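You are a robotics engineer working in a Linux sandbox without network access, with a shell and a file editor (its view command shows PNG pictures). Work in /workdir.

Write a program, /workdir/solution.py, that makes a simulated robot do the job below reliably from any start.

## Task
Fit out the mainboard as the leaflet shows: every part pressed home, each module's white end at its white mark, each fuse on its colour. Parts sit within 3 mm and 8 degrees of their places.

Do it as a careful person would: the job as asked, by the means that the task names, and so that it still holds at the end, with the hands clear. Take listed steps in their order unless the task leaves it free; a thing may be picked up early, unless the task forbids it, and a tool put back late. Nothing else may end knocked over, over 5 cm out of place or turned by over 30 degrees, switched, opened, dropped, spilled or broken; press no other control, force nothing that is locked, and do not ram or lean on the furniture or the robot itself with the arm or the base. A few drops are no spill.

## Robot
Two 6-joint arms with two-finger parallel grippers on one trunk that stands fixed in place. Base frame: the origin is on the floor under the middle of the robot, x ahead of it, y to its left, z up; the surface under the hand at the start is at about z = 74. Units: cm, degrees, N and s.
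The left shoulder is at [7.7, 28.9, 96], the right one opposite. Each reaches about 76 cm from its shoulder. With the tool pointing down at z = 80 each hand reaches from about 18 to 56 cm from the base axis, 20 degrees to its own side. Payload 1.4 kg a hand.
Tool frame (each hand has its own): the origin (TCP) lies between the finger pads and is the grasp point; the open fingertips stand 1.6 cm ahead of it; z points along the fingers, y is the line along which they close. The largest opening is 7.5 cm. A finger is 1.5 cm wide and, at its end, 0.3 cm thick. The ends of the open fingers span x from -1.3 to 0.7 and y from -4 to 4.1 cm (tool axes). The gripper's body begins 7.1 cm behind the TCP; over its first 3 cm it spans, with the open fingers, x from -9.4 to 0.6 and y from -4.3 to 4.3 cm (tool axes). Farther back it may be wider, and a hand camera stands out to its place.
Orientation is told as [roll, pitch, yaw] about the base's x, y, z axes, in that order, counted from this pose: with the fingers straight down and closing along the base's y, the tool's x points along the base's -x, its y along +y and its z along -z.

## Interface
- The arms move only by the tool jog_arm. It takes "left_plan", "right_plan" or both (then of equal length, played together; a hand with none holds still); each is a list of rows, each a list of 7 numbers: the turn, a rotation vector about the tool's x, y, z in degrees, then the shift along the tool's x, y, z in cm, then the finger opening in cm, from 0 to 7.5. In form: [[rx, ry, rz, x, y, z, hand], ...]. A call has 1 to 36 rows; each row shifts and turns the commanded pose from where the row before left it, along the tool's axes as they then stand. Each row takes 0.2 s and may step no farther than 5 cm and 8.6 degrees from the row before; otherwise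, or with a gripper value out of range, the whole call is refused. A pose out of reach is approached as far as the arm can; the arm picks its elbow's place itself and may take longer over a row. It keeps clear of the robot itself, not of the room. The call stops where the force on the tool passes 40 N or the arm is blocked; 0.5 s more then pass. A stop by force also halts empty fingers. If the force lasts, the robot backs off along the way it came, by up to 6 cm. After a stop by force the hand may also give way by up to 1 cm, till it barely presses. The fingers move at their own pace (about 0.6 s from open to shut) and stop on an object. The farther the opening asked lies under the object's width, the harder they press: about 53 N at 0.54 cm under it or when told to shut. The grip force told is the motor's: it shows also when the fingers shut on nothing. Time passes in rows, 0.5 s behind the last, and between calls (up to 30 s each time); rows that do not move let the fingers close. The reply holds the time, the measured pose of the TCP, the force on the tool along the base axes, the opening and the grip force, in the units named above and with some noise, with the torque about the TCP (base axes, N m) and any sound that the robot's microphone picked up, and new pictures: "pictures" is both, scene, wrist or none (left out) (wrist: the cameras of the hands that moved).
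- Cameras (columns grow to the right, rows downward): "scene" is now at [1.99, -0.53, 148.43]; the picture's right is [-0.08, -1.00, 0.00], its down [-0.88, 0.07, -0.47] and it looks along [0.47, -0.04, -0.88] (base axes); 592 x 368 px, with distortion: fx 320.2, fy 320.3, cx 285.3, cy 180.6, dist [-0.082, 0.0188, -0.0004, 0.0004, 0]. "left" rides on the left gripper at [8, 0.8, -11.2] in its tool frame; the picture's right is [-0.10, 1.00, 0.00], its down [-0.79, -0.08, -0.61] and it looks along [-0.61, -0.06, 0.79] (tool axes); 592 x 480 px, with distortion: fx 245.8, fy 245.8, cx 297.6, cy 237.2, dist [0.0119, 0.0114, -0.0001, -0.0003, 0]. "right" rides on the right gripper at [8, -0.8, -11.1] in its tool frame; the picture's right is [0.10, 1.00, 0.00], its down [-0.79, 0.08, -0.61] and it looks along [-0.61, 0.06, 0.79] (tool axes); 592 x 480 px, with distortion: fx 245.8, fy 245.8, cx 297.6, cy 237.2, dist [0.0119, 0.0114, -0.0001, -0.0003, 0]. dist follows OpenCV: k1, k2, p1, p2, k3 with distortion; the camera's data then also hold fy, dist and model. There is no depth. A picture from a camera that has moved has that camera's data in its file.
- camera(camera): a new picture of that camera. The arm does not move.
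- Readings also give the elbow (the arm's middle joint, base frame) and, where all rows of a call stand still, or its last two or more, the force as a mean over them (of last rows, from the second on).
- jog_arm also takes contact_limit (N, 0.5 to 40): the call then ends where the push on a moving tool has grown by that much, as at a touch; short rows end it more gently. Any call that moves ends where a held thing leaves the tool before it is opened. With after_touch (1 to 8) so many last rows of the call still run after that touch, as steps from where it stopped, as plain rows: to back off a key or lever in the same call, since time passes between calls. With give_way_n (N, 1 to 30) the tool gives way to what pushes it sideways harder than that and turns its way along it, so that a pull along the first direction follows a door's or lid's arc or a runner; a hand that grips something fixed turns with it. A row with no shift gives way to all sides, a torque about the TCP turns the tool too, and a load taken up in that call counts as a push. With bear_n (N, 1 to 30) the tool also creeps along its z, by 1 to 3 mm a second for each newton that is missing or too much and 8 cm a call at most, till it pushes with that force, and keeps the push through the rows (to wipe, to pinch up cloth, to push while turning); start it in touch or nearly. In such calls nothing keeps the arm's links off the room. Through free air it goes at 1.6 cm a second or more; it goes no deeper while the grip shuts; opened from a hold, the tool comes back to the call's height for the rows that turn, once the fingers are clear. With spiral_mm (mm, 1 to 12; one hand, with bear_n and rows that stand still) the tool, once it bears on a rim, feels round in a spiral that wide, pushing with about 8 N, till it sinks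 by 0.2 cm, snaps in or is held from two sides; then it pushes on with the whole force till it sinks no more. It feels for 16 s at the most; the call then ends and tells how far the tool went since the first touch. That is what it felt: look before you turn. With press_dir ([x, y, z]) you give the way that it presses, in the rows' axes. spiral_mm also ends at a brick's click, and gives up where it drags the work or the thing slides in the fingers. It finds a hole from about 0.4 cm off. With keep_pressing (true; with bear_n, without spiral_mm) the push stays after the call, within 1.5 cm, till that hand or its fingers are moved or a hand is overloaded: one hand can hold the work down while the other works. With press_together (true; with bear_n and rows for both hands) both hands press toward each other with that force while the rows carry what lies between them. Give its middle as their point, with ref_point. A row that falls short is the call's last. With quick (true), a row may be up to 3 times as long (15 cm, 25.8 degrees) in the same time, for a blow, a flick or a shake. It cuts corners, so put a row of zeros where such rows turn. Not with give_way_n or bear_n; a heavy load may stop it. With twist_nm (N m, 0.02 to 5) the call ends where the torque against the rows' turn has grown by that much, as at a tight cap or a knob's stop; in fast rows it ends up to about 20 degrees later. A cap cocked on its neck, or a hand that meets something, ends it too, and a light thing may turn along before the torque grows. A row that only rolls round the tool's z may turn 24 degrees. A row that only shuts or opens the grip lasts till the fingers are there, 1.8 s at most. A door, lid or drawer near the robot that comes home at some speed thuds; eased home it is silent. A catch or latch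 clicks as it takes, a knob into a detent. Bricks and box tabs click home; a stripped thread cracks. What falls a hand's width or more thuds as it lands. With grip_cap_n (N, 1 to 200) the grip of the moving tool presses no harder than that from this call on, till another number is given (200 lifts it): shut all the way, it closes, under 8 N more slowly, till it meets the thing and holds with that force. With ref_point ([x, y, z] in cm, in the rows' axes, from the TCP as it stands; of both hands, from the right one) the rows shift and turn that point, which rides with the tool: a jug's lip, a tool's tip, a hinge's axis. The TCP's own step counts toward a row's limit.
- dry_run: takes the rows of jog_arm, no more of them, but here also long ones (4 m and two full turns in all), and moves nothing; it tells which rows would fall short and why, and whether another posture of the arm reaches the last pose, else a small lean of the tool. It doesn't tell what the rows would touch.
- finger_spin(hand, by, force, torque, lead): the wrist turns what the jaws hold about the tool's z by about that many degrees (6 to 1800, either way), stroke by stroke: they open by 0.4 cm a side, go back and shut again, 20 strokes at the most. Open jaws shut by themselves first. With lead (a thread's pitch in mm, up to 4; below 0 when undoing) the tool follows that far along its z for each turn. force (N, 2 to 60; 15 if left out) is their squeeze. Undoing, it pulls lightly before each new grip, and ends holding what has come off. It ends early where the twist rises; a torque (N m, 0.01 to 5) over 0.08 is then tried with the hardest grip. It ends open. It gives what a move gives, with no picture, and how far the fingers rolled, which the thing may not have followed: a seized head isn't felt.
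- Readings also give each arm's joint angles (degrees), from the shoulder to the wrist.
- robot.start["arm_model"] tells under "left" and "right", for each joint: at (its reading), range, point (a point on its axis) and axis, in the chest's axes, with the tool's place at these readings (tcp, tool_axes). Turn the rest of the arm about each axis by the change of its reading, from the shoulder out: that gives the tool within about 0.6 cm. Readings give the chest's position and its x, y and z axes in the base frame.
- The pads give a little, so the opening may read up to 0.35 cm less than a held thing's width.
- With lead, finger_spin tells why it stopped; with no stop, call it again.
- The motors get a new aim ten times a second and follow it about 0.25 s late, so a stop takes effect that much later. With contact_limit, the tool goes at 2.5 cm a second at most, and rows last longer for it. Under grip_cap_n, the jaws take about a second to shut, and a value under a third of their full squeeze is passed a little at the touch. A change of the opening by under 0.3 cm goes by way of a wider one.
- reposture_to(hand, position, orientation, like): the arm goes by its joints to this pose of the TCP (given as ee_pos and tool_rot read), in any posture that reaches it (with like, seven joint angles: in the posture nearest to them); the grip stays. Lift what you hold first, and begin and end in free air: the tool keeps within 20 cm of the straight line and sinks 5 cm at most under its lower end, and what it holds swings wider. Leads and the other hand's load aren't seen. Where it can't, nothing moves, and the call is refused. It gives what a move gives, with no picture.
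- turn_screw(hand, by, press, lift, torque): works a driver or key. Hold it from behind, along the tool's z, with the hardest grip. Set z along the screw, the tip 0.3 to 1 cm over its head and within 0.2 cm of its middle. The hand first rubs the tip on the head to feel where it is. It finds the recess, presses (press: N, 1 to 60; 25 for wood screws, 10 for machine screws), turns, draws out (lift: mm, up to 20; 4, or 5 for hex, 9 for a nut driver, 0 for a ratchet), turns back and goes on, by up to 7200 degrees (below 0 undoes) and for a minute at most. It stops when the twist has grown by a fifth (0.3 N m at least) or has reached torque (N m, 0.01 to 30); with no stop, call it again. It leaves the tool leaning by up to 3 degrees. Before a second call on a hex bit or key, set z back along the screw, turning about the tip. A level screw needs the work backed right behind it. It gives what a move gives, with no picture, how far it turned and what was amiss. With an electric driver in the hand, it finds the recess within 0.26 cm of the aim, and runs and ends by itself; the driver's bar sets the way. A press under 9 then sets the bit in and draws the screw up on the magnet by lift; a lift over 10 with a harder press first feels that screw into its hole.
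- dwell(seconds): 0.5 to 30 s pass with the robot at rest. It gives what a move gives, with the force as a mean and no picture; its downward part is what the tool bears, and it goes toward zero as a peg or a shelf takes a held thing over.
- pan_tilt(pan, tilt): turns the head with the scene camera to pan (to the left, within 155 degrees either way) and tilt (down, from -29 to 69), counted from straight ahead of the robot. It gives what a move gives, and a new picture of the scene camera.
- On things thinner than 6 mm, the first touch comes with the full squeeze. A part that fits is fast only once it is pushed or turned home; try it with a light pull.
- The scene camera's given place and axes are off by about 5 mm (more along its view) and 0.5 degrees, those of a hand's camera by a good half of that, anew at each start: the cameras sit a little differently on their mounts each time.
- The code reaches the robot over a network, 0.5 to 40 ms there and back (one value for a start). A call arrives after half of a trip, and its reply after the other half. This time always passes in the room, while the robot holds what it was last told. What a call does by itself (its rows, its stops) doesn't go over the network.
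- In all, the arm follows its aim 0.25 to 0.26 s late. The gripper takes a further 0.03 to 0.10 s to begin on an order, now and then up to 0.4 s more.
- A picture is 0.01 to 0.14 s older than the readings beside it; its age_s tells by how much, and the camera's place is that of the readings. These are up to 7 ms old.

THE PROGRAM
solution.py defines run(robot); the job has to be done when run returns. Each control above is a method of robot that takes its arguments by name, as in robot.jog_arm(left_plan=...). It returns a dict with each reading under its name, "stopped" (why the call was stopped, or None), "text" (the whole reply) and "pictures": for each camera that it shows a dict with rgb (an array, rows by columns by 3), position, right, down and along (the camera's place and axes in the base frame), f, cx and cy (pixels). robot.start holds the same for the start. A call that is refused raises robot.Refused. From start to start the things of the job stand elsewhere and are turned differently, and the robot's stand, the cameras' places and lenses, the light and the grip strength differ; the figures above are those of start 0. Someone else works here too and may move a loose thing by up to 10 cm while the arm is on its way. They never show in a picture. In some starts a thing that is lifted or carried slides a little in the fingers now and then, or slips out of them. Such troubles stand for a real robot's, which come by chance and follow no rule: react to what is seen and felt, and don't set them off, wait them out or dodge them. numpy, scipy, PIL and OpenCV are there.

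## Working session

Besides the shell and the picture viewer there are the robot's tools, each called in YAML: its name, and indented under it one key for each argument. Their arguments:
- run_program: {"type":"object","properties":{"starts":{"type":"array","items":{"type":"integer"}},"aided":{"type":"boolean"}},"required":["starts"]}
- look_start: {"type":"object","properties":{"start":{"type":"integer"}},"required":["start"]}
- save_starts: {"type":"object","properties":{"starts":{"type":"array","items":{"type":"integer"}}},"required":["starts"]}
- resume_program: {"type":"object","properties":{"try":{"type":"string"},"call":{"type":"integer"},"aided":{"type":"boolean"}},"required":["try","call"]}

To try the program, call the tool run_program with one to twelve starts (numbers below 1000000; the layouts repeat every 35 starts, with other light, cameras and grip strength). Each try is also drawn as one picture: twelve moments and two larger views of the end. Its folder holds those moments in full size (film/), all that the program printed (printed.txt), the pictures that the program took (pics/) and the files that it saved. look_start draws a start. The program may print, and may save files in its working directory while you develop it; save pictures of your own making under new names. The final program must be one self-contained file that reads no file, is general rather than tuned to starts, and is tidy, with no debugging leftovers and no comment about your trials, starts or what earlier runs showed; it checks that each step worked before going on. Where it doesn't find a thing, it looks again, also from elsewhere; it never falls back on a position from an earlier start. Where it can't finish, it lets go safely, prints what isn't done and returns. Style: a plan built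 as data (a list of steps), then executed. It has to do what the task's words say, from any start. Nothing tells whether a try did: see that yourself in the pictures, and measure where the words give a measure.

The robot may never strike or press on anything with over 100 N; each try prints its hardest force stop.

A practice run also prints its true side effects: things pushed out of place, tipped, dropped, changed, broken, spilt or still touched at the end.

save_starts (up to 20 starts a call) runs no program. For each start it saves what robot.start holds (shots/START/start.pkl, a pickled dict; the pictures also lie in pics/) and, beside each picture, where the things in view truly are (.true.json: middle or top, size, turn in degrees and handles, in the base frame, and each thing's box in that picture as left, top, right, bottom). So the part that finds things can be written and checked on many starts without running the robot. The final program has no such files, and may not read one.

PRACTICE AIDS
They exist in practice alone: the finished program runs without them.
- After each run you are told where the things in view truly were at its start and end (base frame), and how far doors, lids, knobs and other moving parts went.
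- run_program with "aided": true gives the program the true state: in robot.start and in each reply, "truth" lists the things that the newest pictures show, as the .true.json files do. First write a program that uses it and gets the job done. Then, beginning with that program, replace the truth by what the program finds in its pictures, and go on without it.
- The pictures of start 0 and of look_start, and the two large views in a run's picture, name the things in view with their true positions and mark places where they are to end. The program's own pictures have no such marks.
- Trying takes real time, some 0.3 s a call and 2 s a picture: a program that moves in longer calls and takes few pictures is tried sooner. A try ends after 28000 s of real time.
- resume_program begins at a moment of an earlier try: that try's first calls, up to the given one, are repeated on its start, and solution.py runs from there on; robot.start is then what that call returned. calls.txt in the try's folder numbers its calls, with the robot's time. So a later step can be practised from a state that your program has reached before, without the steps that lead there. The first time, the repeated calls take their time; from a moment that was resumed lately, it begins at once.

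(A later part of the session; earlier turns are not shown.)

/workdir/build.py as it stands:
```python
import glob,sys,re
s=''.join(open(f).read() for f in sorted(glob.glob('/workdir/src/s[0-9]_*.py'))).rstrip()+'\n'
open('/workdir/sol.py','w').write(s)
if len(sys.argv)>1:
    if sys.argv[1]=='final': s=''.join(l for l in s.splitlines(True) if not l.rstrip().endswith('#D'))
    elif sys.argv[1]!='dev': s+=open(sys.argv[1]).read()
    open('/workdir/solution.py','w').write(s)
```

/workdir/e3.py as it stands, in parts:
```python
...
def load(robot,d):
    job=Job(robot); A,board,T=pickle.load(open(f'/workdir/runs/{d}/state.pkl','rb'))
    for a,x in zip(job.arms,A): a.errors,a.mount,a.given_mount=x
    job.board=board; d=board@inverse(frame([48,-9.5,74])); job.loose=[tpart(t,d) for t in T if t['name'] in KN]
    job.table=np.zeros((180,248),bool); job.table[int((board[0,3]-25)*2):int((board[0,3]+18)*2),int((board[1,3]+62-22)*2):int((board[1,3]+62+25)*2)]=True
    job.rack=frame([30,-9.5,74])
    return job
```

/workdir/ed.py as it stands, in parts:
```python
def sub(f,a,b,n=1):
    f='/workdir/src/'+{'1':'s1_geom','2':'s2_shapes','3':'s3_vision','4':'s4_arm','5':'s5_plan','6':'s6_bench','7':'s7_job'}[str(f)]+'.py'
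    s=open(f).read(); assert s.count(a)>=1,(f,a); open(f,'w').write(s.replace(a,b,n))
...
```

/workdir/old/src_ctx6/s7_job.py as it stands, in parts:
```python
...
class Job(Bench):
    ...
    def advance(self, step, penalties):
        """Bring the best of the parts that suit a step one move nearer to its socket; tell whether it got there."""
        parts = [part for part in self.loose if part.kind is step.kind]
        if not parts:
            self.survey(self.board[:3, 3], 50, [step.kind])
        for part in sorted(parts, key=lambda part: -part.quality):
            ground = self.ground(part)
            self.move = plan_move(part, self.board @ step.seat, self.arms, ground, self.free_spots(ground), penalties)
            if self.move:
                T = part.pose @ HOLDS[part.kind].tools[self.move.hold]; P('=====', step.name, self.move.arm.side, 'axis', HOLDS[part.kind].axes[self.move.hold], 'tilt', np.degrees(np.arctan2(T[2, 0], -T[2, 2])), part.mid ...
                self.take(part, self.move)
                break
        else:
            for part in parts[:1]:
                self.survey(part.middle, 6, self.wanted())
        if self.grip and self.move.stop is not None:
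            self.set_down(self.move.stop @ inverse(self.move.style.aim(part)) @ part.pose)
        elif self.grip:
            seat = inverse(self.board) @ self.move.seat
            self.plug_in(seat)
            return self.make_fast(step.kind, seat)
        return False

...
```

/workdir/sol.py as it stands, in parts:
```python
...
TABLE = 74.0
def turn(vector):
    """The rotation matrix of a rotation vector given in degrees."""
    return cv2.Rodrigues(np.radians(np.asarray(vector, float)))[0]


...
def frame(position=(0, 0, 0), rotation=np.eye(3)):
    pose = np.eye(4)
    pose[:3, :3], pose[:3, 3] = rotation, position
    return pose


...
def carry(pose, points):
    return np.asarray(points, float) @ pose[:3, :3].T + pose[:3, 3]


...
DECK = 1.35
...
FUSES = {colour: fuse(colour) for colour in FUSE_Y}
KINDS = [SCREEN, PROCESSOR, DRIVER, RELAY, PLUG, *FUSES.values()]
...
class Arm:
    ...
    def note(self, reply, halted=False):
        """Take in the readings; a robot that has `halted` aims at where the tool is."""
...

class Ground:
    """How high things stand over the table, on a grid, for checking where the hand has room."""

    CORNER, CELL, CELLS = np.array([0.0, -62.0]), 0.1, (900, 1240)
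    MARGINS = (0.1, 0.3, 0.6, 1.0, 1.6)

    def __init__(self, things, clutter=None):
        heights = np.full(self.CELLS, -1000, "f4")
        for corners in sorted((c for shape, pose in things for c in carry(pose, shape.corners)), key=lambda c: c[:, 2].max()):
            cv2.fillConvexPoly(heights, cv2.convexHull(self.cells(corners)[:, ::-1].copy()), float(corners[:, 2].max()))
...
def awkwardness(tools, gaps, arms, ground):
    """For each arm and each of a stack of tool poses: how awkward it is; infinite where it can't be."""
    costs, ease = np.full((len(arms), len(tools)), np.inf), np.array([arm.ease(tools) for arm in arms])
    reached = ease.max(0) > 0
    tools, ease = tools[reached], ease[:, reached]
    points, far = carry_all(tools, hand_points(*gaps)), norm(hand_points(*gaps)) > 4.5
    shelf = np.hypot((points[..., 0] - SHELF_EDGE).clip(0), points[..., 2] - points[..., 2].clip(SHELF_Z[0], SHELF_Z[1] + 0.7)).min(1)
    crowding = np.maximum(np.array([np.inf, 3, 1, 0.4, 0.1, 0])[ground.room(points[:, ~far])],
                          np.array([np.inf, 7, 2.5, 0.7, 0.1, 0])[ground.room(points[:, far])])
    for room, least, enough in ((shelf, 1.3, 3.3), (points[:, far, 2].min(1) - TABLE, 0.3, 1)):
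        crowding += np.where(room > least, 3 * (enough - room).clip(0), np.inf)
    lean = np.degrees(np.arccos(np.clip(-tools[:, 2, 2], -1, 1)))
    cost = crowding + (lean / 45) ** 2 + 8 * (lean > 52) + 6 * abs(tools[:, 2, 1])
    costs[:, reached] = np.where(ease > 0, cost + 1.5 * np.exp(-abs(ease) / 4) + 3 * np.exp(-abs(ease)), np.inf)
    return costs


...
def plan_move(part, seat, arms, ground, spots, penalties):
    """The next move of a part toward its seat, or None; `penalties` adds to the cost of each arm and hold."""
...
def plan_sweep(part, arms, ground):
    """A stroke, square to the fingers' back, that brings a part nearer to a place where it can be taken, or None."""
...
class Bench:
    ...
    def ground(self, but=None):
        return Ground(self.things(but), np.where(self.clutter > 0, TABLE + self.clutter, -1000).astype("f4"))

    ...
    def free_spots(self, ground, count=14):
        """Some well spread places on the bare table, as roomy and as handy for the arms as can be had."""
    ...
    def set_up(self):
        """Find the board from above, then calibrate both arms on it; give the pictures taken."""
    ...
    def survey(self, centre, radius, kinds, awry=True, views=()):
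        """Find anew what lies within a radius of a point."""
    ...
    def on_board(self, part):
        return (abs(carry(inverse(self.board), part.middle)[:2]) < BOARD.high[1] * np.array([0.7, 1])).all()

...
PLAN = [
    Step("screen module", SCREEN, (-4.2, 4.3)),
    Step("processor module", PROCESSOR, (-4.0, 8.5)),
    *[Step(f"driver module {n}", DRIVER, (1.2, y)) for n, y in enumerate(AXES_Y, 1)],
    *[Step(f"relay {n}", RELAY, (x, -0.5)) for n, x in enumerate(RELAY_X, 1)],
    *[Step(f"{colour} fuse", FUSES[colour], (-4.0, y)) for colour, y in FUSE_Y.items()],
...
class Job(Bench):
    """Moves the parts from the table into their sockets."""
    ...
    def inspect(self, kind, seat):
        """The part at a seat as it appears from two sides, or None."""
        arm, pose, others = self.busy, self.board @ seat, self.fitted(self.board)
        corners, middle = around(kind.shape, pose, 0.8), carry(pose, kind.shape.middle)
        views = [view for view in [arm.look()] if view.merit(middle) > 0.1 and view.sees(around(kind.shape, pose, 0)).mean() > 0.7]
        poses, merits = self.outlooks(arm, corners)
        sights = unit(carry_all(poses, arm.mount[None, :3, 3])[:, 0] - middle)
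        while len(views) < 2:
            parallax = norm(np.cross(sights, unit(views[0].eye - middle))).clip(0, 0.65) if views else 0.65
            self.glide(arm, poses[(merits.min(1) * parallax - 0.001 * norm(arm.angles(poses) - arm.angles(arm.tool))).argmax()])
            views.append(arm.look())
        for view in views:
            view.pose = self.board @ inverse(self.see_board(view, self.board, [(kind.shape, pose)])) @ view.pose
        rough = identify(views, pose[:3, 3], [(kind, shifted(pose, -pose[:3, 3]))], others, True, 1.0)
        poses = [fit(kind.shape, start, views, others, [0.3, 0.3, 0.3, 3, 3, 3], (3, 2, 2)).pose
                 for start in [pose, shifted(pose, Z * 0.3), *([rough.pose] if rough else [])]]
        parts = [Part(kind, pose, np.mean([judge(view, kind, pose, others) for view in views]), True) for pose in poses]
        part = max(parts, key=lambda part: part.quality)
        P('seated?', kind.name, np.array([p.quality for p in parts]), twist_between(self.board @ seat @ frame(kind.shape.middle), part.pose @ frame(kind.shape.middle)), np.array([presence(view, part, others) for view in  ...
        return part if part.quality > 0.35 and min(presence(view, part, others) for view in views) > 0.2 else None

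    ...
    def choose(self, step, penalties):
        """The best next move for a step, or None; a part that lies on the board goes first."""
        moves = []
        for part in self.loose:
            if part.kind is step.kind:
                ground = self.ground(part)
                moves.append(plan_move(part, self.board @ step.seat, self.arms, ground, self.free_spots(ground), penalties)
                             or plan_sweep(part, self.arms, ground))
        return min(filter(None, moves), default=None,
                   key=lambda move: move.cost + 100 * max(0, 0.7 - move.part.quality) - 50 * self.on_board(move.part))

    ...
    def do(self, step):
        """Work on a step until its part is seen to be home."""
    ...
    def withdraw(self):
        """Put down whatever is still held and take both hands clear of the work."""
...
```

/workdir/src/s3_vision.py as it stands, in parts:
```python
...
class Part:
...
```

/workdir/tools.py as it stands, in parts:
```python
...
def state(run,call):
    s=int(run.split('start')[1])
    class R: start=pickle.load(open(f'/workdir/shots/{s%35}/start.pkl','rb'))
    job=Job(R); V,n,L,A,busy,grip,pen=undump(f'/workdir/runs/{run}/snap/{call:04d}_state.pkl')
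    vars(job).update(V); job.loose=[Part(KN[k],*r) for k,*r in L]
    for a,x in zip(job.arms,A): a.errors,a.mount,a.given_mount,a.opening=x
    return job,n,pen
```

View /workdir/v/a.png

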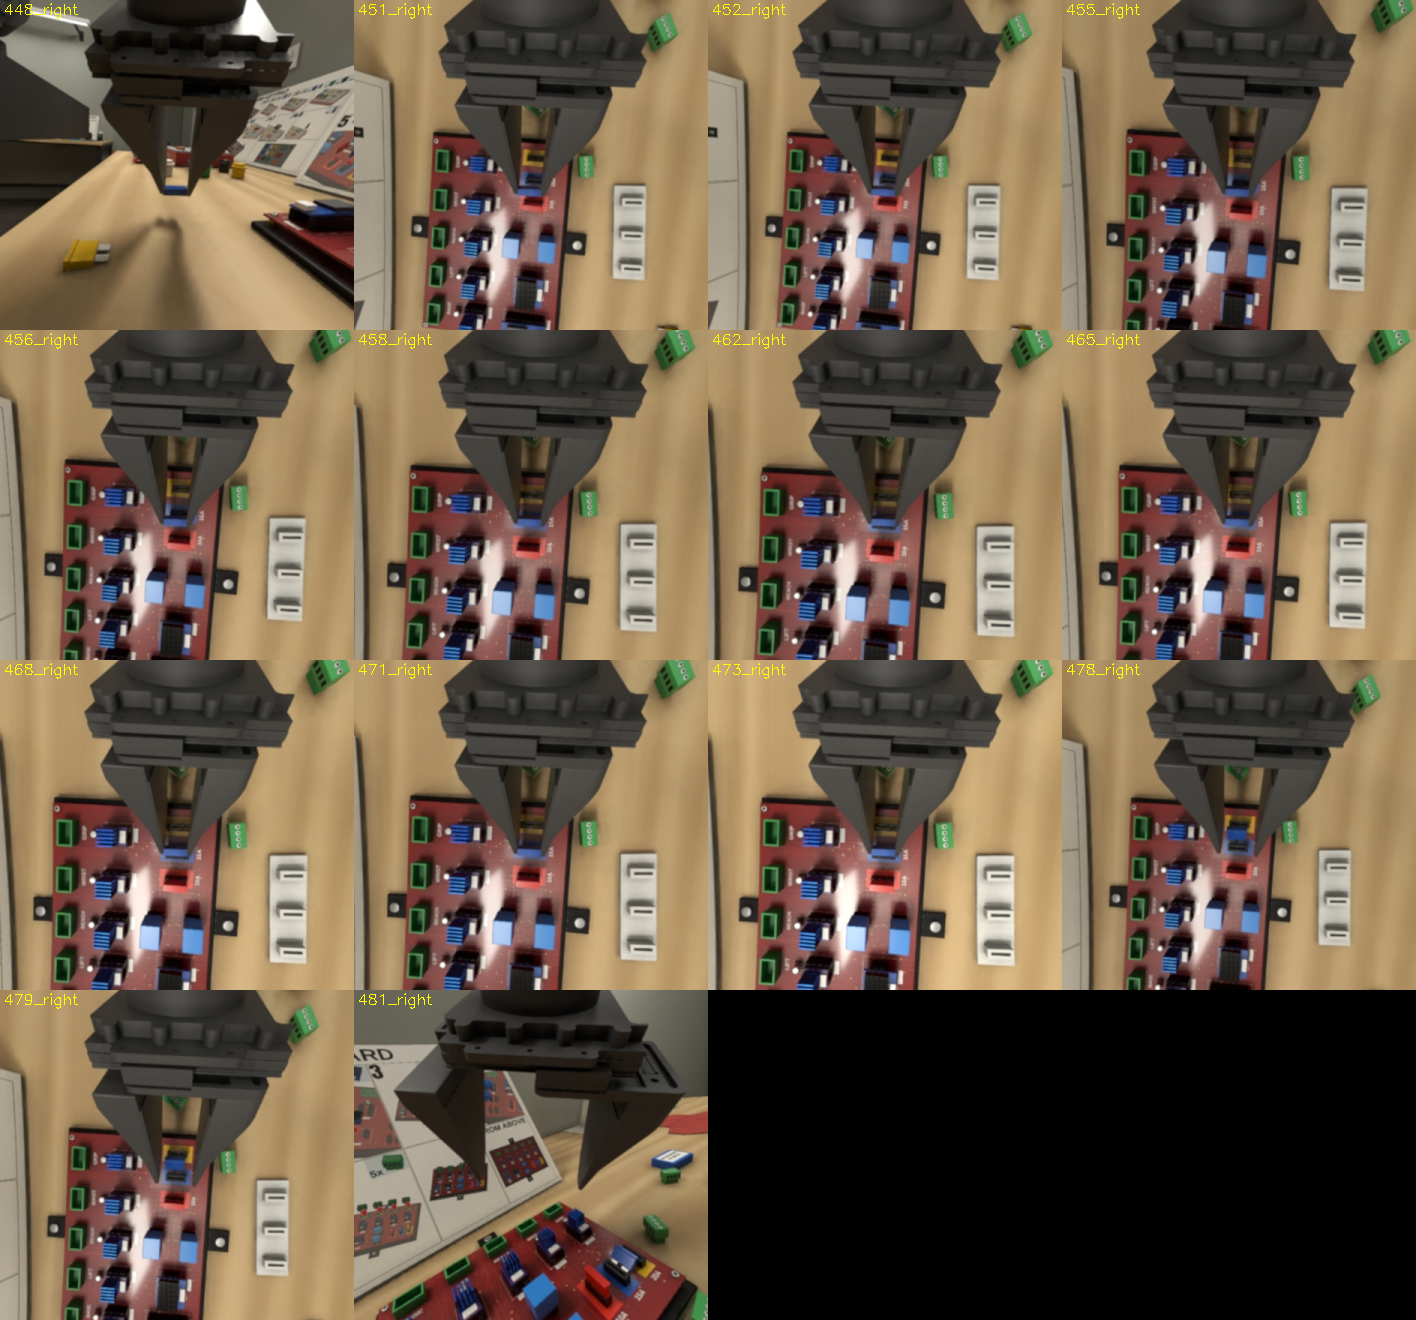

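```bash
cd /workdir; ls runs | grep -E 'start(34|69|104|139)$'; ls runs/040_start111/snap/*state.pkl | tail -30 | xargs -n1 basename | tr '\n' ' '; cat > e1.py <<'E'
from tools import *
import glob,sys,resource,time
resource.setrlimit(resource.RLIMIT_AS,(3200<<20,3200<<20))
run='040_start111'
f=sorted(glob.glob(f'runs/{run}/snap/*state.pkl'))[-1]
job,n,pen=state(run,int(f.split('/')[-1][:4]))
job.board=frame((43,.5,TABLE)); job.seated=[(s.kind.shape,s.seat) for s in PLAN[:10]]; job.rack=None; job.clutter[:100]=0
K=FUSES['blue']
R=turn(X*55)
part=Part(K,frame((39.2,-7.3,76.0),R)@frame(-K.shape.middle),.8,True); job.loose=[part]
print(carry(part.pose,K.shape.points).min(0),carry(part.pose,K.shape.points).max(0),part.levelled)
g=job.ground(part); t=time.time()
print(plan_move(part,job.board@PLAN[10].seat,job.arms,g,job.free_spots(g),np.zeros((2,240))),time.time()-t,resource.getrusage(0).ru_maxrss/1e3)
print(plan_sweep(part,job.arms,g),time.time()-t,resource.getrusage(0).ru_maxrss/1e3)
E
python3 e1.py 2>&1 | tail -22 | cut -c1-250; cat src/s3_vision.py | sed -n '/^def upright/,$p'
```

```text
0203_state.pkl 0218_state.pkl 0239_state.pkl 0242_state.pkl 0258_state.pkl 0262_state.pkl 0272_state.pkl 0300_state.pkl 0305_state.pkl 0324_state.pkl 0327_state.pkl 0346_state.pkl 0349_state.pkl 0369_state.pkl 0390_state.pkl 0395_state.pkl 0412_state.pkl 0434_state.pkl 0439_state.pkl 0464_state.pkl 0476_state.pkl 0496_state.pkl 0499_state.pkl 0522_state.pkl 0536_state.pkl 0557_state.pkl 0560_state.pkl 0581_state.pkl 0584_state.pkl 0604_state.pkl [38.26 -8.25 75.42] [40.15 -6.49 76.78] [[ 1.    0.    0.   39.2 ]
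 [ 0.    0.06 -1.   -6.34]
 [ 0.    1.    0.06 74.19]
 [ 0.    0.    0.    1.  ]]
None 1.1269769668579102 169.524
None 8.192883253097534 1741.376
def upright(pose):
    return pose[2, 2] > 0.97


def spun(pose, shape, angle):
    """A pose turned about the vertical through the shape's middle."""
    middle = carry(pose, shape.middle)
    return frame(middle, turn(Z * angle)) @ frame(-middle) @ pose


def at_rest(kind, pose):
    """The pose in which a part comes to lie if it is let go just over the table."""
    up = max((rest[2, :3] for rest in RESTS[kind]), key=lambda up: up @ pose[2, :3])
    middle, levelling = carry(pose, kind.shape.middle), Rotation.align_vectors([Z], [pose[:3, :3] @ up])[0].as_matrix()
    pose = frame(middle, levelling) @ frame(-middle) @ pose
    return shifted(pose, Z * (TABLE - foot(kind.shape, pose)))


def in_sight(view, shape, pose, others):
    """The share of a shape that is in a view and not behind something else."""
    points = carry(pose, shape.edge_points)
    return np.mean(view.sees(points) & (cast(others, view.eye, points - view.eye)[0] > 1))


def locate_board(view, pose, reach, angles=(0,), others=()):
    """Fit the board in a view from a guess that may be `reach` cm off."""
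    accents = {PAINT[name]: 4 for name in ("green", "blue", "yellow", "red", "white")}
    patch = Patch(view, carry(pose, BOARD.points), reach, cells=110)
    _, pose = max((patch.slide(BOARD, spun(pose, BOARD, angle), accents) for angle in angles), key=lambda m: m[0])
    slack = [2, 2, 1, 4, 4, 5] if view.own_hand else [2, 2, 0.3, 0.3, 0.3, 6]
    return fit(BOARD, pose, [view], others, slack, (10, 8, 6, 4, 3, 2, 2) if view.own_hand else (4, 3, 2, 2))


@dataclass(eq=False)
class Part:
    kind: Kind
    pose: np.ndarray
    quality: float = 1.0
    awry: bool = False  # whether it may lie otherwise than upright on the table
    floor: float = TABLE  # the height of the surface that most of it lies on
    sightings: int = 0

    @property
    def middle(self):
        return carry(self.pose, self.kind.shape.middle)

    @property
    def levelled(self):
        """Its pose if it stands; else the pose that it would have on its floor if it leant on nothing."""
        return self.pose if self.pose[2, 2] > 0.9 else shifted(at_rest(self.kind, self.pose), Z * (self.floor - TABLE))

    @property
    def thing(self):
        return self.kind.shape, self.pose


def lookalikes(kind, pose):
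    """The poses in which a part is as good as in a given one."""
    return [pose] if kind.keyed else [pose, pose @ kind.reversal]


def around(shape, pose, margin):
    """The corners of a box that holds a shape with some margin."""
    return carry(pose, shape.middle + (shape.high - shape.low + 2 * margin) * (CUBE - 0.5))


def judge(view, kind, pose, others=()):
    """From 0 to 1: how well a part at a pose agrees with a view in its edges and in its colours."""
    edges = find_edges(view, kind.shape, pose, others, 2)
    good = ((edges.weight > 0) & (abs(edges.offset) < 0.8)).sum()
    colours = Patch(view, around(kind.shape, pose, 0.5), 0.01, others, 44).agreement(kind.shape, pose, kind.hue)
    return float(np.sqrt(colours * good / max(len(edges.index), 18)))


def presence(view, part, others):
    """From -1 to 1: whether a view shows a part's colours rather than those of what it would hide."""
    patch = Patch(view, around(*part.thing, 0.3), 0.01, cells=44)
    rays, likeness = patch.rays.reshape(-1, 3), patch.likeness[patch.inner].reshape(-1, len(PAINT))
    without, with_it = (cast(things, view.eye, rays)[1] for things in (others, [*others, part.thing]))
    telling = np.flatnonzero(with_it != PAINT["pin"])
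    gains = likeness[telling, with_it[telling]] - likeness[telling, without[telling]]
    return gains.sum() / (abs(gains).sum() + 1e-6)


def attitudes(kind, toppled, leaning=False):
    """Poses over the origin in which a part may be found, on the bare table or leaning on something."""
    if kind in FUSES.values():
        toppled = True
    elif not toppled:
        leaning = False
    rests = RESTS[kind] if toppled else RESTS[kind][:1]
    rests = [rest for rest in rests if kind.keyed or rest[2, 0] + rest[2, 1] > -1e-3]
    if leaning:
        rests += [frame(rotation=turn(24 * turn(Z * angle)[0])) @ rest for angle in range(0, 360, 60) for rest in rests]
        rests += [np.eye(4)] if kind in FUSES.values() else []
    return [frame(-Z * foot(kind.shape, rest), turn(Z * angle)) @ rest for rest in rests
            for angle in range(0, 180 if not kind.keyed and abs(rest[2, 2]) > 0.99 else 360, 15)]


def identify(views, spot, guesses, others, leaning, reach=1.3):
    """The part that best explains what some views, the best one first, show within reach of a spot; or None.

    The guesses are pairs of a kind and a pose over the origin, which stands for the spot.
    """
    def tried_out(kind, pose):
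        pose = fit(kind.shape, pose, views[:1], others, slack, (4, 3, 2)).pose
        return Part(kind, pose, judge(views[0], kind, pose, others))

    half = max(kind.shape.radius for kind, _ in guesses) + 0.2
    patch = Patch(views[0], spot + (CUBE - [0.5, 0.5, 0]) * [1.7 * half, 1.7 * half, 2.2], reach, others)
    ranked = sorted(((*patch.slide(kind.shape, shifted(pose, spot), {PAINT["white"]: 2}), kind) for kind, pose in guesses),
                    key=lambda guess: -guess[0])
    slack, tried, parts = [0.6, 0.6, 0.6, 12, 12, 12] if leaning else [0.6, 0.6, 0.15, 1, 1, 10], [], []
    for merit, pose, kind in ranked:
        if merit <= 0.65 * max(ranked[0][0], 0) or len(tried) == (14 if leaning else 7):
            break
        if not any(kind is other and norm(turn_of(inverse(pose) @ its_pose)) < 20 for other, its_pose in tried):
            tried.append((kind, pose))
            parts.append(tried_out(kind, pose))
    parts.sort(key=lambda part: -part.quality)
    parts = [part for part in parts[:4] if part.quality > 0.8 * parts[0].quality]
    parts += [tried_out(part.kind, part.pose @ part.kind.reversal) for part in parts[:1] if part.kind.keyed]
    if len(views) > 1:
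        parts = [triangulate(views, part, others, slack) for part in parts]
    LAST['options'] = [(round(p.quality, 2), np.round(turn_of(p.pose)).tolist()) for p in parts]  #D
    return max(parts, key=lambda part: part.quality + 0.04 * upright(part.pose), default=None)


def likelier(plain, odd):
    """Of two explanations, either of which may be None, the plain one unless the odd one is clearly better."""
    return odd if not plain or odd and odd.quality > plain.quality + 0.08 else plain


def triangulate(views, part, others, slack):
    """Fit a part that was found in one view to several."""
    shape = part.kind.shape
    places = np.array([carry(Patch(view, around(shape, part.pose, 0.2), 1.2, others).slide(shape, part.pose)[1], shape.middle)
                       for view in views])
    rays = unit(places - [view.eye for view in views])
    across = np.eye(3) - rays[:, :, None] * rays[:, None]
    misses = across @ (places - part.middle)[..., None]
    move = np.linalg.solve(across.sum(0) + np.diag(0.25 / np.array(slack[:3])) ** 2, misses.sum(0))[:, 0]
    found = fit(shape, shifted(part.pose, move), views, others, slack, (3, 3, 2, 2), misses[..., 0] - across @ move)
    qualities = [judge(view, part.kind, shifted(found.pose, shift), others) for view, shift in zip(views, found.shifts)]
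    return Part(part.kind, found.pose, np.mean(sorted(qualities)[-max(2, len(views) - 1):]))
```

```bash
cd /workdir; cat src/s4_arm.py; cat fuses.py; cat ed.py; cat sn.py
```

```text
# ----------------------------------------------------------------------------------------- arms

JOINTS = [0, 1, 3, 4, 5, 6]
SQUARE = np.array([0, 0, 90, 90, 90, 0.0])  # the posture in which every joint lies along a base axis
WIDEST = 7.5


class Trouble(Exception):
    """Something did not go as planned."""


class Stopped(Trouble):
    """A move ended early."""


class Linkage:
    """An arm's geometry: a turret, three joints in one upright plane, and two more at the wrist."""

    def __init__(self, model, chest):
        self.at, self.limits = np.array(model["at"])[JOINTS], np.array(model["range"])[JOINTS]
        self.points = carry(chest, np.array(model["point"])[JOINTS])
        self.axes = unit(np.array(model["axis"])[JOINTS]) @ chest[:3, :3].T
        self.end = chest @ frame(model["tcp"], squared_up(np.array(model["tool_axes"]).T))
        (self.points, self.axes, self.end), self.at = self.chain(SQUARE), SQUARE
        self.wrist = np.r_[self.points[5, :2], self.points[4, 2]]

    def chain(self, angles):
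        """Each joint's point and axis, and the tool's pose."""
        pose, points, axes = np.eye(4), [], []
        for point, axis, change in zip(self.points, self.axes, angles - self.at):
            points.append(carry(pose, point))
            axes.append(pose[:3, :3] @ axis)
            pose = pose @ frame(point, turn(axis * change)) @ frame(-point)
        return np.array(points), np.array(axes), pose @ self.end

    def inside(self, angles, margin):
        return angles.clip(self.limits[:, 0] + margin, self.limits[:, 1] - margin)

    def solve(self, poses):
        """The joint angles for one tool pose or a stack of them; the arm is stretched for one too far."""
        def flat(vector):
            return vector[0] + 1j * vector[2]

        rotation = poses[..., :3, :3] @ self.end[:3, :3].T
        out = poses[..., :3, 3] + rotation @ (self.wrist - self.end[:3, 3]) - self.points[0]
        heading = np.arctan2(out[..., 1], out[..., 0])
        cos, sin = np.cos(heading), np.sin(heading)
        pitch = np.arctan2(cos * rotation[..., 0, 2] + sin * rotation[..., 1, 2], rotation[..., 2, 2])
        side = cos[..., None] * rotation[..., 1, :] - sin[..., None] * rotation[..., 0, :]
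        roll, spin = -np.arcsin(np.clip(side[..., 2], -1, 1)), np.arctan2(side[..., 0], side[..., 1])
        upper, fore = flat(self.points[2] - self.points[1]), flat(self.points[3] - self.points[2])
        span = (norm(out[..., :2]) + 1j * out[..., 2] + flat(self.points[0] - self.points[1])
                + flat(self.points[3] - self.wrist) * np.exp(-1j * pitch))
        fold = (abs(span) ** 2 - abs(upper) ** 2 - abs(fore) ** 2) / (2 * abs(upper * fore))
        elbow = np.angle(fore / upper) + np.arccos(np.clip(fold, -1, 1))
        shoulder = np.angle((upper + fore * np.exp(-1j * elbow)) / span)
        signs = np.sign((self.axes * [Z, Y, Y, Y, X, Z]).sum(1))
        return SQUARE + signs * np.degrees(np.stack([heading, shoulder, elbow, pitch - shoulder - elbow, roll, spin], -1))


def camera_pose(picture):
    return frame(picture["position"], squared_up(np.array([picture["right"], picture["down"], picture["along"]]).T))


def between(a, b, shift, angle):
    """Evenly spaced poses from just after a up to b, at most `shift` cm and `angle` degrees apart."""
    twist = twist_between(a, b)
    count = int(max(norm(twist[:3]) / shift, norm(twist[3:]) / angle)) + 1
    return [displaced(a, twist * k / count) for k in range(1, count + 1)]


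class Arm:
    """One arm.  Poses given to it and told by it are true ones: its readings are corrected by `errors`.

    `aim` is the pose that the robot was last told to hold, `slack_aim` the same without any push,
    and `lag` how far the tool trails its aim in free air.
    """

    # Six joint offsets, the wrist's sag per 10 cm of overhang, and a twist between flange and fingers.
    USUAL_ERRORS = np.array([0, 0, 0, 0, 0, 0, 0.7, 0, 0, 0, 0, 0, 0])
    ERROR_SPREAD = np.array([3, 3, 3, 3, 3, 3, 0.3, 0.1, 0.1, 0.1, 0.3, 0.3, 0.3])
    STIFFNESS = np.array([80, 80, 80, 12, 12, 12.0])  # of the joints, in N m a radian
    MOST_WOUND = 13.5  # how far the aim may lie from the tool before the robot takes the arm for blocked
    STRAIGHTEST = 27   # the least elbow angle; nearer to full stretch the hand strays from its readings

    def __init__(self, robot, side):
        self.robot, self.side, start = robot, side, robot.start
        self.linkage = Linkage(start["arm_model"][side], frame(start["chest position"], np.array(start["chest axes"]).T))
        self.errors, self.opening, self.outward = self.USUAL_ERRORS, WIDEST, Y * (1 if side == "left" else -1)
        self.note(start, halted=True)
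        self.mount = self.given_mount = inverse(self.read) @ camera_pose(start["pictures"][side])

    def note(self, reply, halted=False):
        """Take in the readings; a robot that has `halted` aims at where the tool is."""
        self.reply = reply
        rotation = Rotation.from_euler("xyz", reply[f"{self.side}_tool_rot"], degrees=True).as_matrix()
        self.read, self.gap = frame(reply[f"{self.side}_ee_pos"], rotation @ TOOL_DOWN), reply[f"{self.side}_finger_gap"]
        self.lift = reply[f"{self.side}_ft_force"][2]  #D
        if halted:
            self.aim, self.slack_aim, self.lag = self.read, self.read, np.zeros(6)

    @property
    def tool(self):
        return self.corrected(self.read, self.errors)

    def corrected(self, read, errors):
        """The true pose of the tool for a pose as it is read."""
        angles = self.linkage.solve(read)
        points, axes, ideal = self.linkage.chain(angles)
        overhang = np.cross(carry(ideal, (-3, 0, -9)) - points[3], -Z) @ axes[3] / 10
        true = self.linkage.chain(angles + errors[:6] + np.eye(6)[3] * errors[6] * overhang)[2]
        return true @ inverse(ideal) @ read @ nudge(errors[7:])

    def angles(self, poses):
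        """The joint readings, near enough, at true poses."""
        return self.linkage.solve(poses) - self.errors[:6]

    def aim_for(self, pose):
        """The aim that brings the tool to a true pose."""
        read = self.linkage.chain(self.angles(pose))[2]
        for _ in range(2):
            read = pose @ inverse(self.corrected(read, self.errors)) @ read
        return displaced(read, self.lag)

    def within_reach(self, aim):
        """An aim drawn in from full stretch and, about the TCP, turned back from the joints' limits."""
        wrist = carry(aim @ inverse(self.linkage.end), self.linkage.wrist)
        while self.linkage.solve(aim)[2] < self.STRAIGHTEST:
            aim = shifted(aim, 0.1 * unit(self.linkage.points[1] - wrist))
        for _ in range(6):
            angles = self.linkage.solve(aim)
            if (angles != self.linkage.inside(angles, 2)).any():
                aim = frame(aim[:3, 3], self.linkage.chain(self.linkage.inside(angles, 3))[2][:3, :3])
        return aim

    def ease(self, poses):
        """About how many degrees the arm keeps from its joints' limits, full stretch and the trunk."""
        angles, limits = self.angles(poses), self.linkage.limits
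        room = np.minimum(angles - limits[:, 0], limits[:, 1] - angles).min(-1)
        rear = (poses @ np.array([[9, -4.4, -4.4], [0, 0, 0], [-12, -17, -24], [1, 1, 1]]))[..., :2, :]
        trunk = np.hypot(rear[..., 0, :], np.maximum(abs(rear[..., 1, :]) - 30, 0)).min(-1)
        return np.minimum.reduce([room - 6, (angles[..., 2] - self.STRAIGHTEST - 7) / 3, (trunk - 10) * 3])

    def follow(self, path, rest=0):
        """Lead the aim through some poses, then hold it for `rest` rows."""
        aims = [self.aim]
        for pose in path:
            aims += between(aims[-1], self.within_reach(pose), 4.9, 8.4)
        steps = [inverse(a) @ b for a, b in zip(aims, aims[1:])] + [np.eye(4)] * rest
        rows = [[*map(float, turn_of(step)), *map(float, step[:3, 3]), float(self.opening)] for step in steps]
        for first in range(0, len(rows), 36):
            reply = self.robot.jog_arm(**{f"{self.side}_plan": rows[first:first + 36]}, pictures="none")
            self.note(reply, halted=bool(reply["stopped"]))
            if reply["stopped"]:
                raise Stopped(reply["stopped"])
            if "out of reach" in reply["text"]:
                self.halt()
                raise Stopped(f"the {self.side} hand cannot reach that far")
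        self.aim = aims[-1]

    def halt(self):
        """Make the robot drop its aim and hold the tool where it is."""
        reply, side = self.reply, self.side
        with suppress(self.robot.Refused):
            reply = self.robot.reposture_to(hand=side, position=reply[f"{side}_ee_pos"], orientation=reply[f"{side}_tool_rot"],
                                            like=reply[f"{side}_joint angles"])
        P('  halt', twist_between(self.read, self.aim))  #D
        self.note(reply, halted=True)

    def rebase(self):
        """In free air: count further moves from where the tool has got to, which makes up for its lag."""
        self.lag = twist_between(self.read, self.slack_aim)
        if not within(self.lag, 3.5, 9):
            self.halt()

    def lead(self, poses, pace):
        """The path that takes off any push and then joins true poses by straight lines, `pace` cm a row."""
        path = [] if within(twist_between(self.aim, self.slack_aim), 0.01, 0.05) else between(self.aim, self.slack_aim, 3, 7)
        for pose in poses:
            path += between(self.slack_aim, aim := self.within_reach(self.aim_for(pose)), pace, 8)
            self.slack_aim = aim
        return path

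    def move(self, *poses, pace=1.5):
        self.follow(self.lead(poses, pace), rest=1)
        if poses and not within(twist_between(poses[-1], self.tool), 2.2, 7):
            self.halt()
            raise Stopped(f"the {self.side} hand fell short")

    def wound(self, point, force, most):
        """The aim, `most` cm off at the most, that winds the soft joints up so that a point of the blocked tool pushes with a force."""
        angles = self.linkage.solve(self.slack_aim)
        points, axes, tool = self.linkage.chain(angles)
        levers = np.cross(axes, carry(tool, point) - points)
        bends = levers @ force / 100 / self.STIFFNESS
        bends /= max(1, norm(bends @ levers) / most)
        return self.linkage.chain(self.linkage.inside(angles + np.degrees(bends), 2.5))[2] @ inverse(tool) @ self.slack_aim

    def press(self, pose, point, forces, rise=0.0, stir=(0, 0, 0), most=MOST_WOUND):
        """Come down on a pose from `rise` cm above and push a point of the tool down with each force in turn.

        Meanwhile the aim is stirred: by so many cm along x and y, and degrees about z.
        """
        path = []
        if rise:
            path = self.lead([shifted(pose, Z * rise)], 2)
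            path += between(self.slack_aim, self.aim_for(pose), 0.4, 8)
        self.slack_aim = self.within_reach(self.aim_for(pose))
        for k, force in enumerate(forces):
            phase, fade = k * np.pi / 3, min(1, (len(forces) - 1 - k) / 3)
            x, y, angle = fade * np.array(stir) * [np.cos(phase), np.sin(phase), np.sin(1.5 * phase)]
            aim = self.wound(point, -Z * force, most)
            centre = frame(carry(aim, point))
            path.append(centre @ frame((x, y, 0), turn(Z * angle)) @ inverse(centre) @ aim)
        self.follow(path, rest=1)

    def push(self, pose, point):
        """Bear down hard with a tool that is in touch; the robot may end that early, having pushed all it will."""
        with suppress(Stopped):
            self.press(pose, point, [10, 15, 20, 24])

    def set_opening(self, opening):
        self.opening = float(np.clip(opening, 0, WIDEST))
        self.follow([], rest=1)

    def route(self, pose):
        """The true poses by which evenly turning joints would take the tool to a pose."""
        first, last = self.angles(self.tool), self.angles(pose)
        shares = np.linspace(0, 1, int(abs(last - first).max() / 3) + 2)
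        return [self.linkage.chain(first + share * (last - first) + self.errors[:6])[2] for share in shares]

    def picture(self):
        """A picture taken with the hand at rest."""
        if self.linkage.solve(self.read)[2] < self.STRAIGHTEST + 15:
            self.note(self.robot.dwell(seconds=1.5))
        for _ in range(4):
            picture, before = self.robot.camera(camera=self.side)["pictures"][self.side], self.read
            self.read = camera_pose(picture) @ inverse(self.given_mount)
            if within(twist_between(before, self.read), 0.15, 0.6):
                break
            P('  still moving', twist_between(before, self.read))  #D
        return picture

    def look(self):
        return self.view(self.picture(), self.read)

    def view(self, picture, read):
        tool = self.corrected(read, self.errors)
        view = View(picture, tool @ self.mount, [(fingers(self.gap), tool), (PALM, tool)])
        view.hide_shelf()
        return view

    def find_fingers(self, pictures):
        """Correct the camera's place on the hand by where it sees the wide open fingers."""
        shape = fingers(WIDEST)
        near_tips = shape.edge_points[:, 2] > -4
        shape.edge_points, shape.edge_ways = shape.edge_points[near_tips], shape.edge_ways[near_tips]
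        views = [View(picture, self.mount) for picture in pictures]
        starts = [frame(depth * unit(self.mount[:3, 3]) + side * Y) for depth in (-0.7, 0, 0.7) for side in (-0.25, 0, 0.25)]
        fits = [fit(shape, start, views, slack=[0.4, 0.4, 0.4, 0.15, 0.15, 0.15], searches=(7, 5, 3, 2, 2)) for start in starts]
        found = max(fits, key=lambda option: option.share)
        P('fingers', self.side, found.share, found.pose[:3, 3]); LAST['fingers'] = found.share  #D
        self.mount = inverse(found.pose) @ self.mount
        self.field = View(pictures[0], self.mount, [(fingers(WIDEST), np.eye(4)), (PALM, np.eye(4))])


def calibrate(arms, rough, sightings):
    """Fit the arms' errors, and the board's pose from a rough one, to a list of sightings of the board.

    A sighting holds the arm, its reading and the board's pose in its camera's frame.
    """
    count = len(Arm.USUAL_ERRORS)

    def board_pose(values):
        return frame(values[:3], turn(Z * values[3]))

    def misfit(values):
        errors = dict(zip(arms, values[4:].reshape(-1, count)))
        terms = [(values[:4] - guess[:4]) / [1, 1, 0.2, 0.6]]
        terms += [(errors[arm] - Arm.USUAL_ERRORS) / Arm.ERROR_SPREAD for arm in arms]
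        for arm, read, seen in sightings:
            board = arm.corrected(read, errors[arm]) @ arm.mount @ seen
            terms.append(twist_between(board, board_pose(values)) / ([0.12] * 3 + [0.25] * 3))
        return np.concatenate(terms)

    guess = np.r_[rough[:3, 3], turn_of(rough)[2], np.concatenate([arm.errors for arm in arms])]
    values = least_squares(misfit, guess, loss="soft_l1", ftol=1e-5).x
    for arm, errors in zip(arms, values[4:].reshape(-1, count)):
        arm.errors = errors
    return board_pose(values)


PLAN[:] = PLAN[9:12]
def sub(f,a,b,n=1):
    f='/workdir/src/'+{'1':'s1_geom','2':'s2_shapes','3':'s3_vision','4':'s4_arm','5':'s5_plan','6':'s6_bench','7':'s7_job'}[str(f)]+'.py'
    s=open(f).read(); assert s.count(a)>=1,(f,a); open(f,'w').write(s.replace(a,b,n))
def swap(f,start,end,new):
    f='/workdir/src/'+{'1':'s1_geom','2':'s2_shapes','3':'s3_vision','4':'s4_arm','5':'s5_plan','6':'s6_bench','7':'s7_job'}[str(f)]+'.py'
    s=open(f).read(); i=s.index(start); j=s.index(end,i+1) if end else len(s); open(f,'w').write(s[:i]+new+s[j:])
import sys,glob,cv2,numpy as np
from mont import mont
run=sys.argv[1]; ims=[]; size=250
for a in sys.argv[2:]:
    if a.startswith('s='): size=int(a[2:]); continue
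    lo,hi=(map(int,a.split('-')) if '-' in a else (int(a),)*2)
    ims+=[f for f in sorted(glob.glob(f'runs/{run}/snap/*.png')) if lo<=int(f.split('/')[-1][:4])<=hi]
mont([cv2.resize(cv2.imread(f),(size,size),interpolation=cv2.INTER_AREA) for f in ims],'v/a.png',1500//size)
```

```bash
cd /workdir; ls *.py | tr '\n' ' '; grep -l "start.pkl" *.py | tr '\n' ' '; for r in runs/03[3-9]_* runs/04*; do grep -H -E "fuse.*(sits wrongly|not in its socket|does not enter)" $r/printed.txt | cut -c1-120; done; ls -d runs/03[3-9]_* runs/04* | wc -l
```

```text
a1.py a2.py a3.py a4.py a5.py a6.py a7.py b1.py b2.py b3.py b4.py b5.py ba2.py ba3.py boardm.py build.py c1.py c2.py c3.py c4.py c5.py c6.py cal2.py d1.py d2.py d3.py d4.py d5.py d6.py d7.py dbg.py dev.py e.py e1.py e2.py e3.py ed.py eng.py fuses.py kin.py lint.py mont.py old_sol.py p1.py plugs.py pm.py rackf.py refit.py ser.py sn.py sol.py solution.py st.py surv.py t1.py t2.py t3.py t4.py t5.py t6.py t7.py t8.py tools.py tr.py vis0.py x0.py x1.py y1.py y2.py y3.py y4.py y5.py z1.py z2.py z3.py z4.py z5.py z6.py z7.py z8.py z9.py a5.py a6.py ba3.py cal2.py d2.py d5.py dev.py e3.py kin.py t1.py t2.py t3.py t5.py t6.py tools.py z7.py runs/033_start1/printed.txt:blue fuse: the blue fuse does not enter its socket
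runs/033_start1/printed.txt:yellow fuse: the yellow fuse is not in its socket
runs/033_start1/printed.txt:yellow fuse: it sits wrongly
runs/033_start1/printed.txt:yellow fuse: the yellow fuse is not in its socket
runs/033_start1/printed.txt:yellow fuse: it sits wrongly
runs/033_start1/printed.txt:yellow fuse: it sits wrongly
runs/033_start1/printed.txt:yellow fuse: it sits wrongly
runs/033_start1/printed.txt:yellow fuse: the yellow fuse is not in its socket
runs/033_start1/printed.txt:yellow fuse: it sits wrongly
runs/033_start1/printed.txt:yellow fuse: it sits wrongly
runs/033_start22/printed.txt:red fuse: it sits wrongly
runs/033_start22/printed.txt:red fuse: the red fuse is not in its socket
runs/033_start22/printed.txt:red fuse: it sits wrongly
runs/034_start62/printed.txt:blue fuse: the blue fuse does not enter its socket
runs/036_start90/printed.txt:yellow fuse: the yellow fuse does not enter its socket
runs/036_start92/printed.txt:yellow fuse: the yellow fuse does not enter its socket
runs/036_start92/printed.txt:yellow fuse: the yellow fuse does not enter its socket
runs/036_start92/printed.txt:yellow fuse: it sits wrongly
runs/036_start92/printed.txt:yellow fuse: the yellow fuse does not enter its socket
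runs/038_start105/printed.txt:blue fuse: the blue fuse does not enter its socket
runs/038_start105/printed.txt:blue fuse: the blue fuse is not in its socket
runs/043_start161/printed.txt:yellow fuse: the yellow fuse does not enter its socket
runs/043_start161/printed.txt:yellow fuse: the yellow fuse is not in its socket
runs/043_start174/printed.txt:blue fuse: it sits wrongly
60grep: runs/035_start1/printed.txt: No such file or directory
grep: runs/037_start29/printed.txt: No such file or directory
```

save_starts:
  starts: [174]

```text
shots/174: start.pkl, pics/000_scene.true.json, pics/000_right.true.json, pics/000_left.true.json
```

```bash
cd /workdir; cp -r src old/src_ctx12a; python3 - <<'E'
from ed import *
sub(5,'''    costs, ease = np.full((len(arms), len(tools)), np.inf), np.array([arm.ease(tools) for arm in arms])
''','''    if len(tools) > BATCH:
        return np.hstack([awkwardness(tools[first:first + BATCH], gaps, arms, ground) for first in range(0, len(tools), BATCH)])
    costs, ease = np.full((len(arms), len(tools)), np.inf), np.array([arm.ease(tools) for arm in arms])
''')
sub(5,'''class Ground:
''','''BATCH = 1000  # how many tool poses are checked at once, which bounds the memory needed


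class Ground:
''')
sub(5,'''

@dataclass
class Sweep:''','''
@dataclass
class Sweep:''')
sub(7,'''                moves.append(plan_move(part, self.board @ step.seat, self.arms, ground, self.free_spots(ground), penalties)
                             or plan_sweep(part, self.arms, ground))
''','''                move = plan_move(part, self.board @ step.seat, self.arms, ground, self.free_spots(ground), penalties)
                moves.append(move if move or self.on_board(part) else plan_sweep(part, self.arms, ground))
''')
sub(7,'''others) for view in views]), True) for pose in poses]''','''others) for view in views]), True, TABLE + DECK) for pose in poses]''')
E
python3 build.py; sed -i 's/,.8,True); job.loose/,.8,True,TABLE+DECK); job.loose/' e1.py; python3 e1.py 2>&1 | tail -12 | cut -c1-250
cat > res.py <<'E'


import json as _json, pickle as _pickle
def run(robot):
    cfg = _json.load(open('/workdir/res.json'))
    robot = Rec(robot)
    robot.start = _pickle.load(open(f"/workdir/shots/{cfg['start']}/start.pkl", 'rb'))
    job = Job(robot)
    reply = robot.dwell(seconds=0.5)
    for arm in job.arms:
        arm.note(reply, halted=True)
    job.seated = [(s.kind.shape, s.seat) for s in PLAN[:cfg['seated']]]
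    PLAN[:] = PLAN[:cfg['upto']]
    Job.PATIENCE = cfg.get('patience', 14)
    try:
        views = job.set_up()
        job.survey(job.board[:3, 3], 36, KINDS, False, views)
        job.plugged = cfg['plugged']
        for step in PLAN[cfg['seated']:]:
            job.do(step)
    except (Trouble, ValueError, robot.Refused) as trouble:
        print(trouble)
    job.withdraw()
    print('seated', len(job.seated))
E
echo '{"start":174,"seated":10,"upto":11,"plugged":true}' > res.json; python3 build.py res.py
```

```text
 [ 0.    0.    0.    1.  ]]
Move(part=Part(kind=Kind(name='blue fuse', shape=<sol.Shape object at 0x7fe026b072f0>, hue='blue', keyed=False, rim=2.1500000000000004, depth=0.65, grip=(0, 0, 1.6), widths=(1.9, 0.6), lowest=(0.75, 0.75)), pose=array([[ 1.  ,  0.  ,  0.  , 39.2 ],
       [ 0.  ,  0.57, -0.82, -6.51],
       [ 0.  ,  0.82,  0.57, 75.45],
       [ 0.  ,  0.  ,  0.  ,  1.  ]]), quality=0.8, awry=True, floor=75.35, sightings=0), cost=np.float64(13.746012741892748), arm=<sol.Arm object at 0x7fe040d37cb0>, hold=np.int64(193), style=Style(play=0.8, skew=0, lift=0.9), stop=array([[ 0.94,  0
       [-0.34,  0.05, -0.94,  7.65],
       [ 0.  ,  1.  ,  0.06, 74.19],
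       [ 0.  ,  0.  ,  0.  ,  1.  ]]), seat=array([[ 1. ,  0. ,  0. , 39. ],
       [ 0. ,  1. ,  0. , -6.2],
       [ 0. ,  0. ,  1. , 75.5],
       [ 0. ,  0. ,  0. ,  1. ]])) 1.9865758419036865 231.924
None 7.490190744400024 231.924
```

resume_program:
  try: "043_start174"
  call: 437
  aided: true

```text
start 174: the program ran to its end; ended at 1216 s after 156 calls; force stops 0; side effects: none; picture: runs/045_start174/film.png
truly, at the start (base frame, cm): processor module middle [44.2, 24.5, 74.7], turned -147.0 degrees; screen module middle [50.0, 17.9, 74.7], turned 16.0 degrees; driver module middle [30.8, 8.0, 75.1], turned -22.0 degrees; driver module middle [25.4, 15.6, 75.1], turned -73.0 degrees; driver module middle [41.2, 15.7, 75.1], turned -162.0 degrees; driver module middle [28.2, 22.9, 75.1], turned 120.0 degrees; driver module middle [36.9, 13.8, 75.1], turned 60.0 degrees; blue relay middle [29.7, 17.0, 75.1], turned -138.0 degrees; blue relay middle [59.5, -28.0, 75.1], turned 74.0 degrees; red fuse middle [22.8, -13.9, 74.2], turned -175.0 degrees; blue fuse middle [25.6, -4.6, 74.2], turned -9.0 degrees; yellow fuse middle [24.0, 9.0, 74.2], turned -177.0 degrees; terminal plug middle [28.8, -25.7, 75.0], turned -153.0 degrees; terminal plug middle [28.4, -21.0, 75.0], turned -61.0 degrees; terminal plug middle [34.1, -8.0, 75.0], turned -81.0 degrees; terminal plug middle [39.6, -13.7, 75.0], turned -34.0 degrees
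truly, at the end (base frame, cm): processor module middle [39.0, 9.0, 76.3], turned -90.0 degrees; screen module middle [38.8, 4.8, 76.3], turned -90.0 degrees; driver module middle [44.2, 4.5, 76.7], turned -90.0 degrees; driver module middle [44.2, -7.5, 76.7], turned -90.0 degrees; driver module middle [44.2, 8.5, 76.7], turned -90.0 degrees; driver module middle [44.2, 0.5, 76.7], turned -90.0 degrees; driver module middle [44.2, -3.5, 76.7], turned -90.0 degrees; blue relay middle [40.7, 0.0, 76.7], turned -90.0 degrees; blue relay middle [37.4, 0.0, 76.8], turned 90.0 degrees; red fuse middle [39.0, -3.9, 76.6], turned -90.0 degrees; blue fuse middle [39.0, -6.2, 76.5], turned -90.0 degrees; yellow fuse middle [24.0, 9.0, 74.2], turned -177.0 degrees; terminal plug middle [28.8, -25.7, 75.0], turned -153.0 degrees; terminal plug middle [28.4, -21.0, 75.0], turned -61.0 degrees; terminal plug middle [34.1, -8.0, 75.0], turned -81.0 degrees; terminal plug middle [39.6, -13.7, 75.0], turned -34.0 degrees
blue fuse: it sits wrongly
blue fuse: the blue fuse is no longer where it was
blue fuse: it sits wrongly
blue fuse: the blue fuse is no longer where it was
blue fuse: it sits wrongly
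seated 11
```

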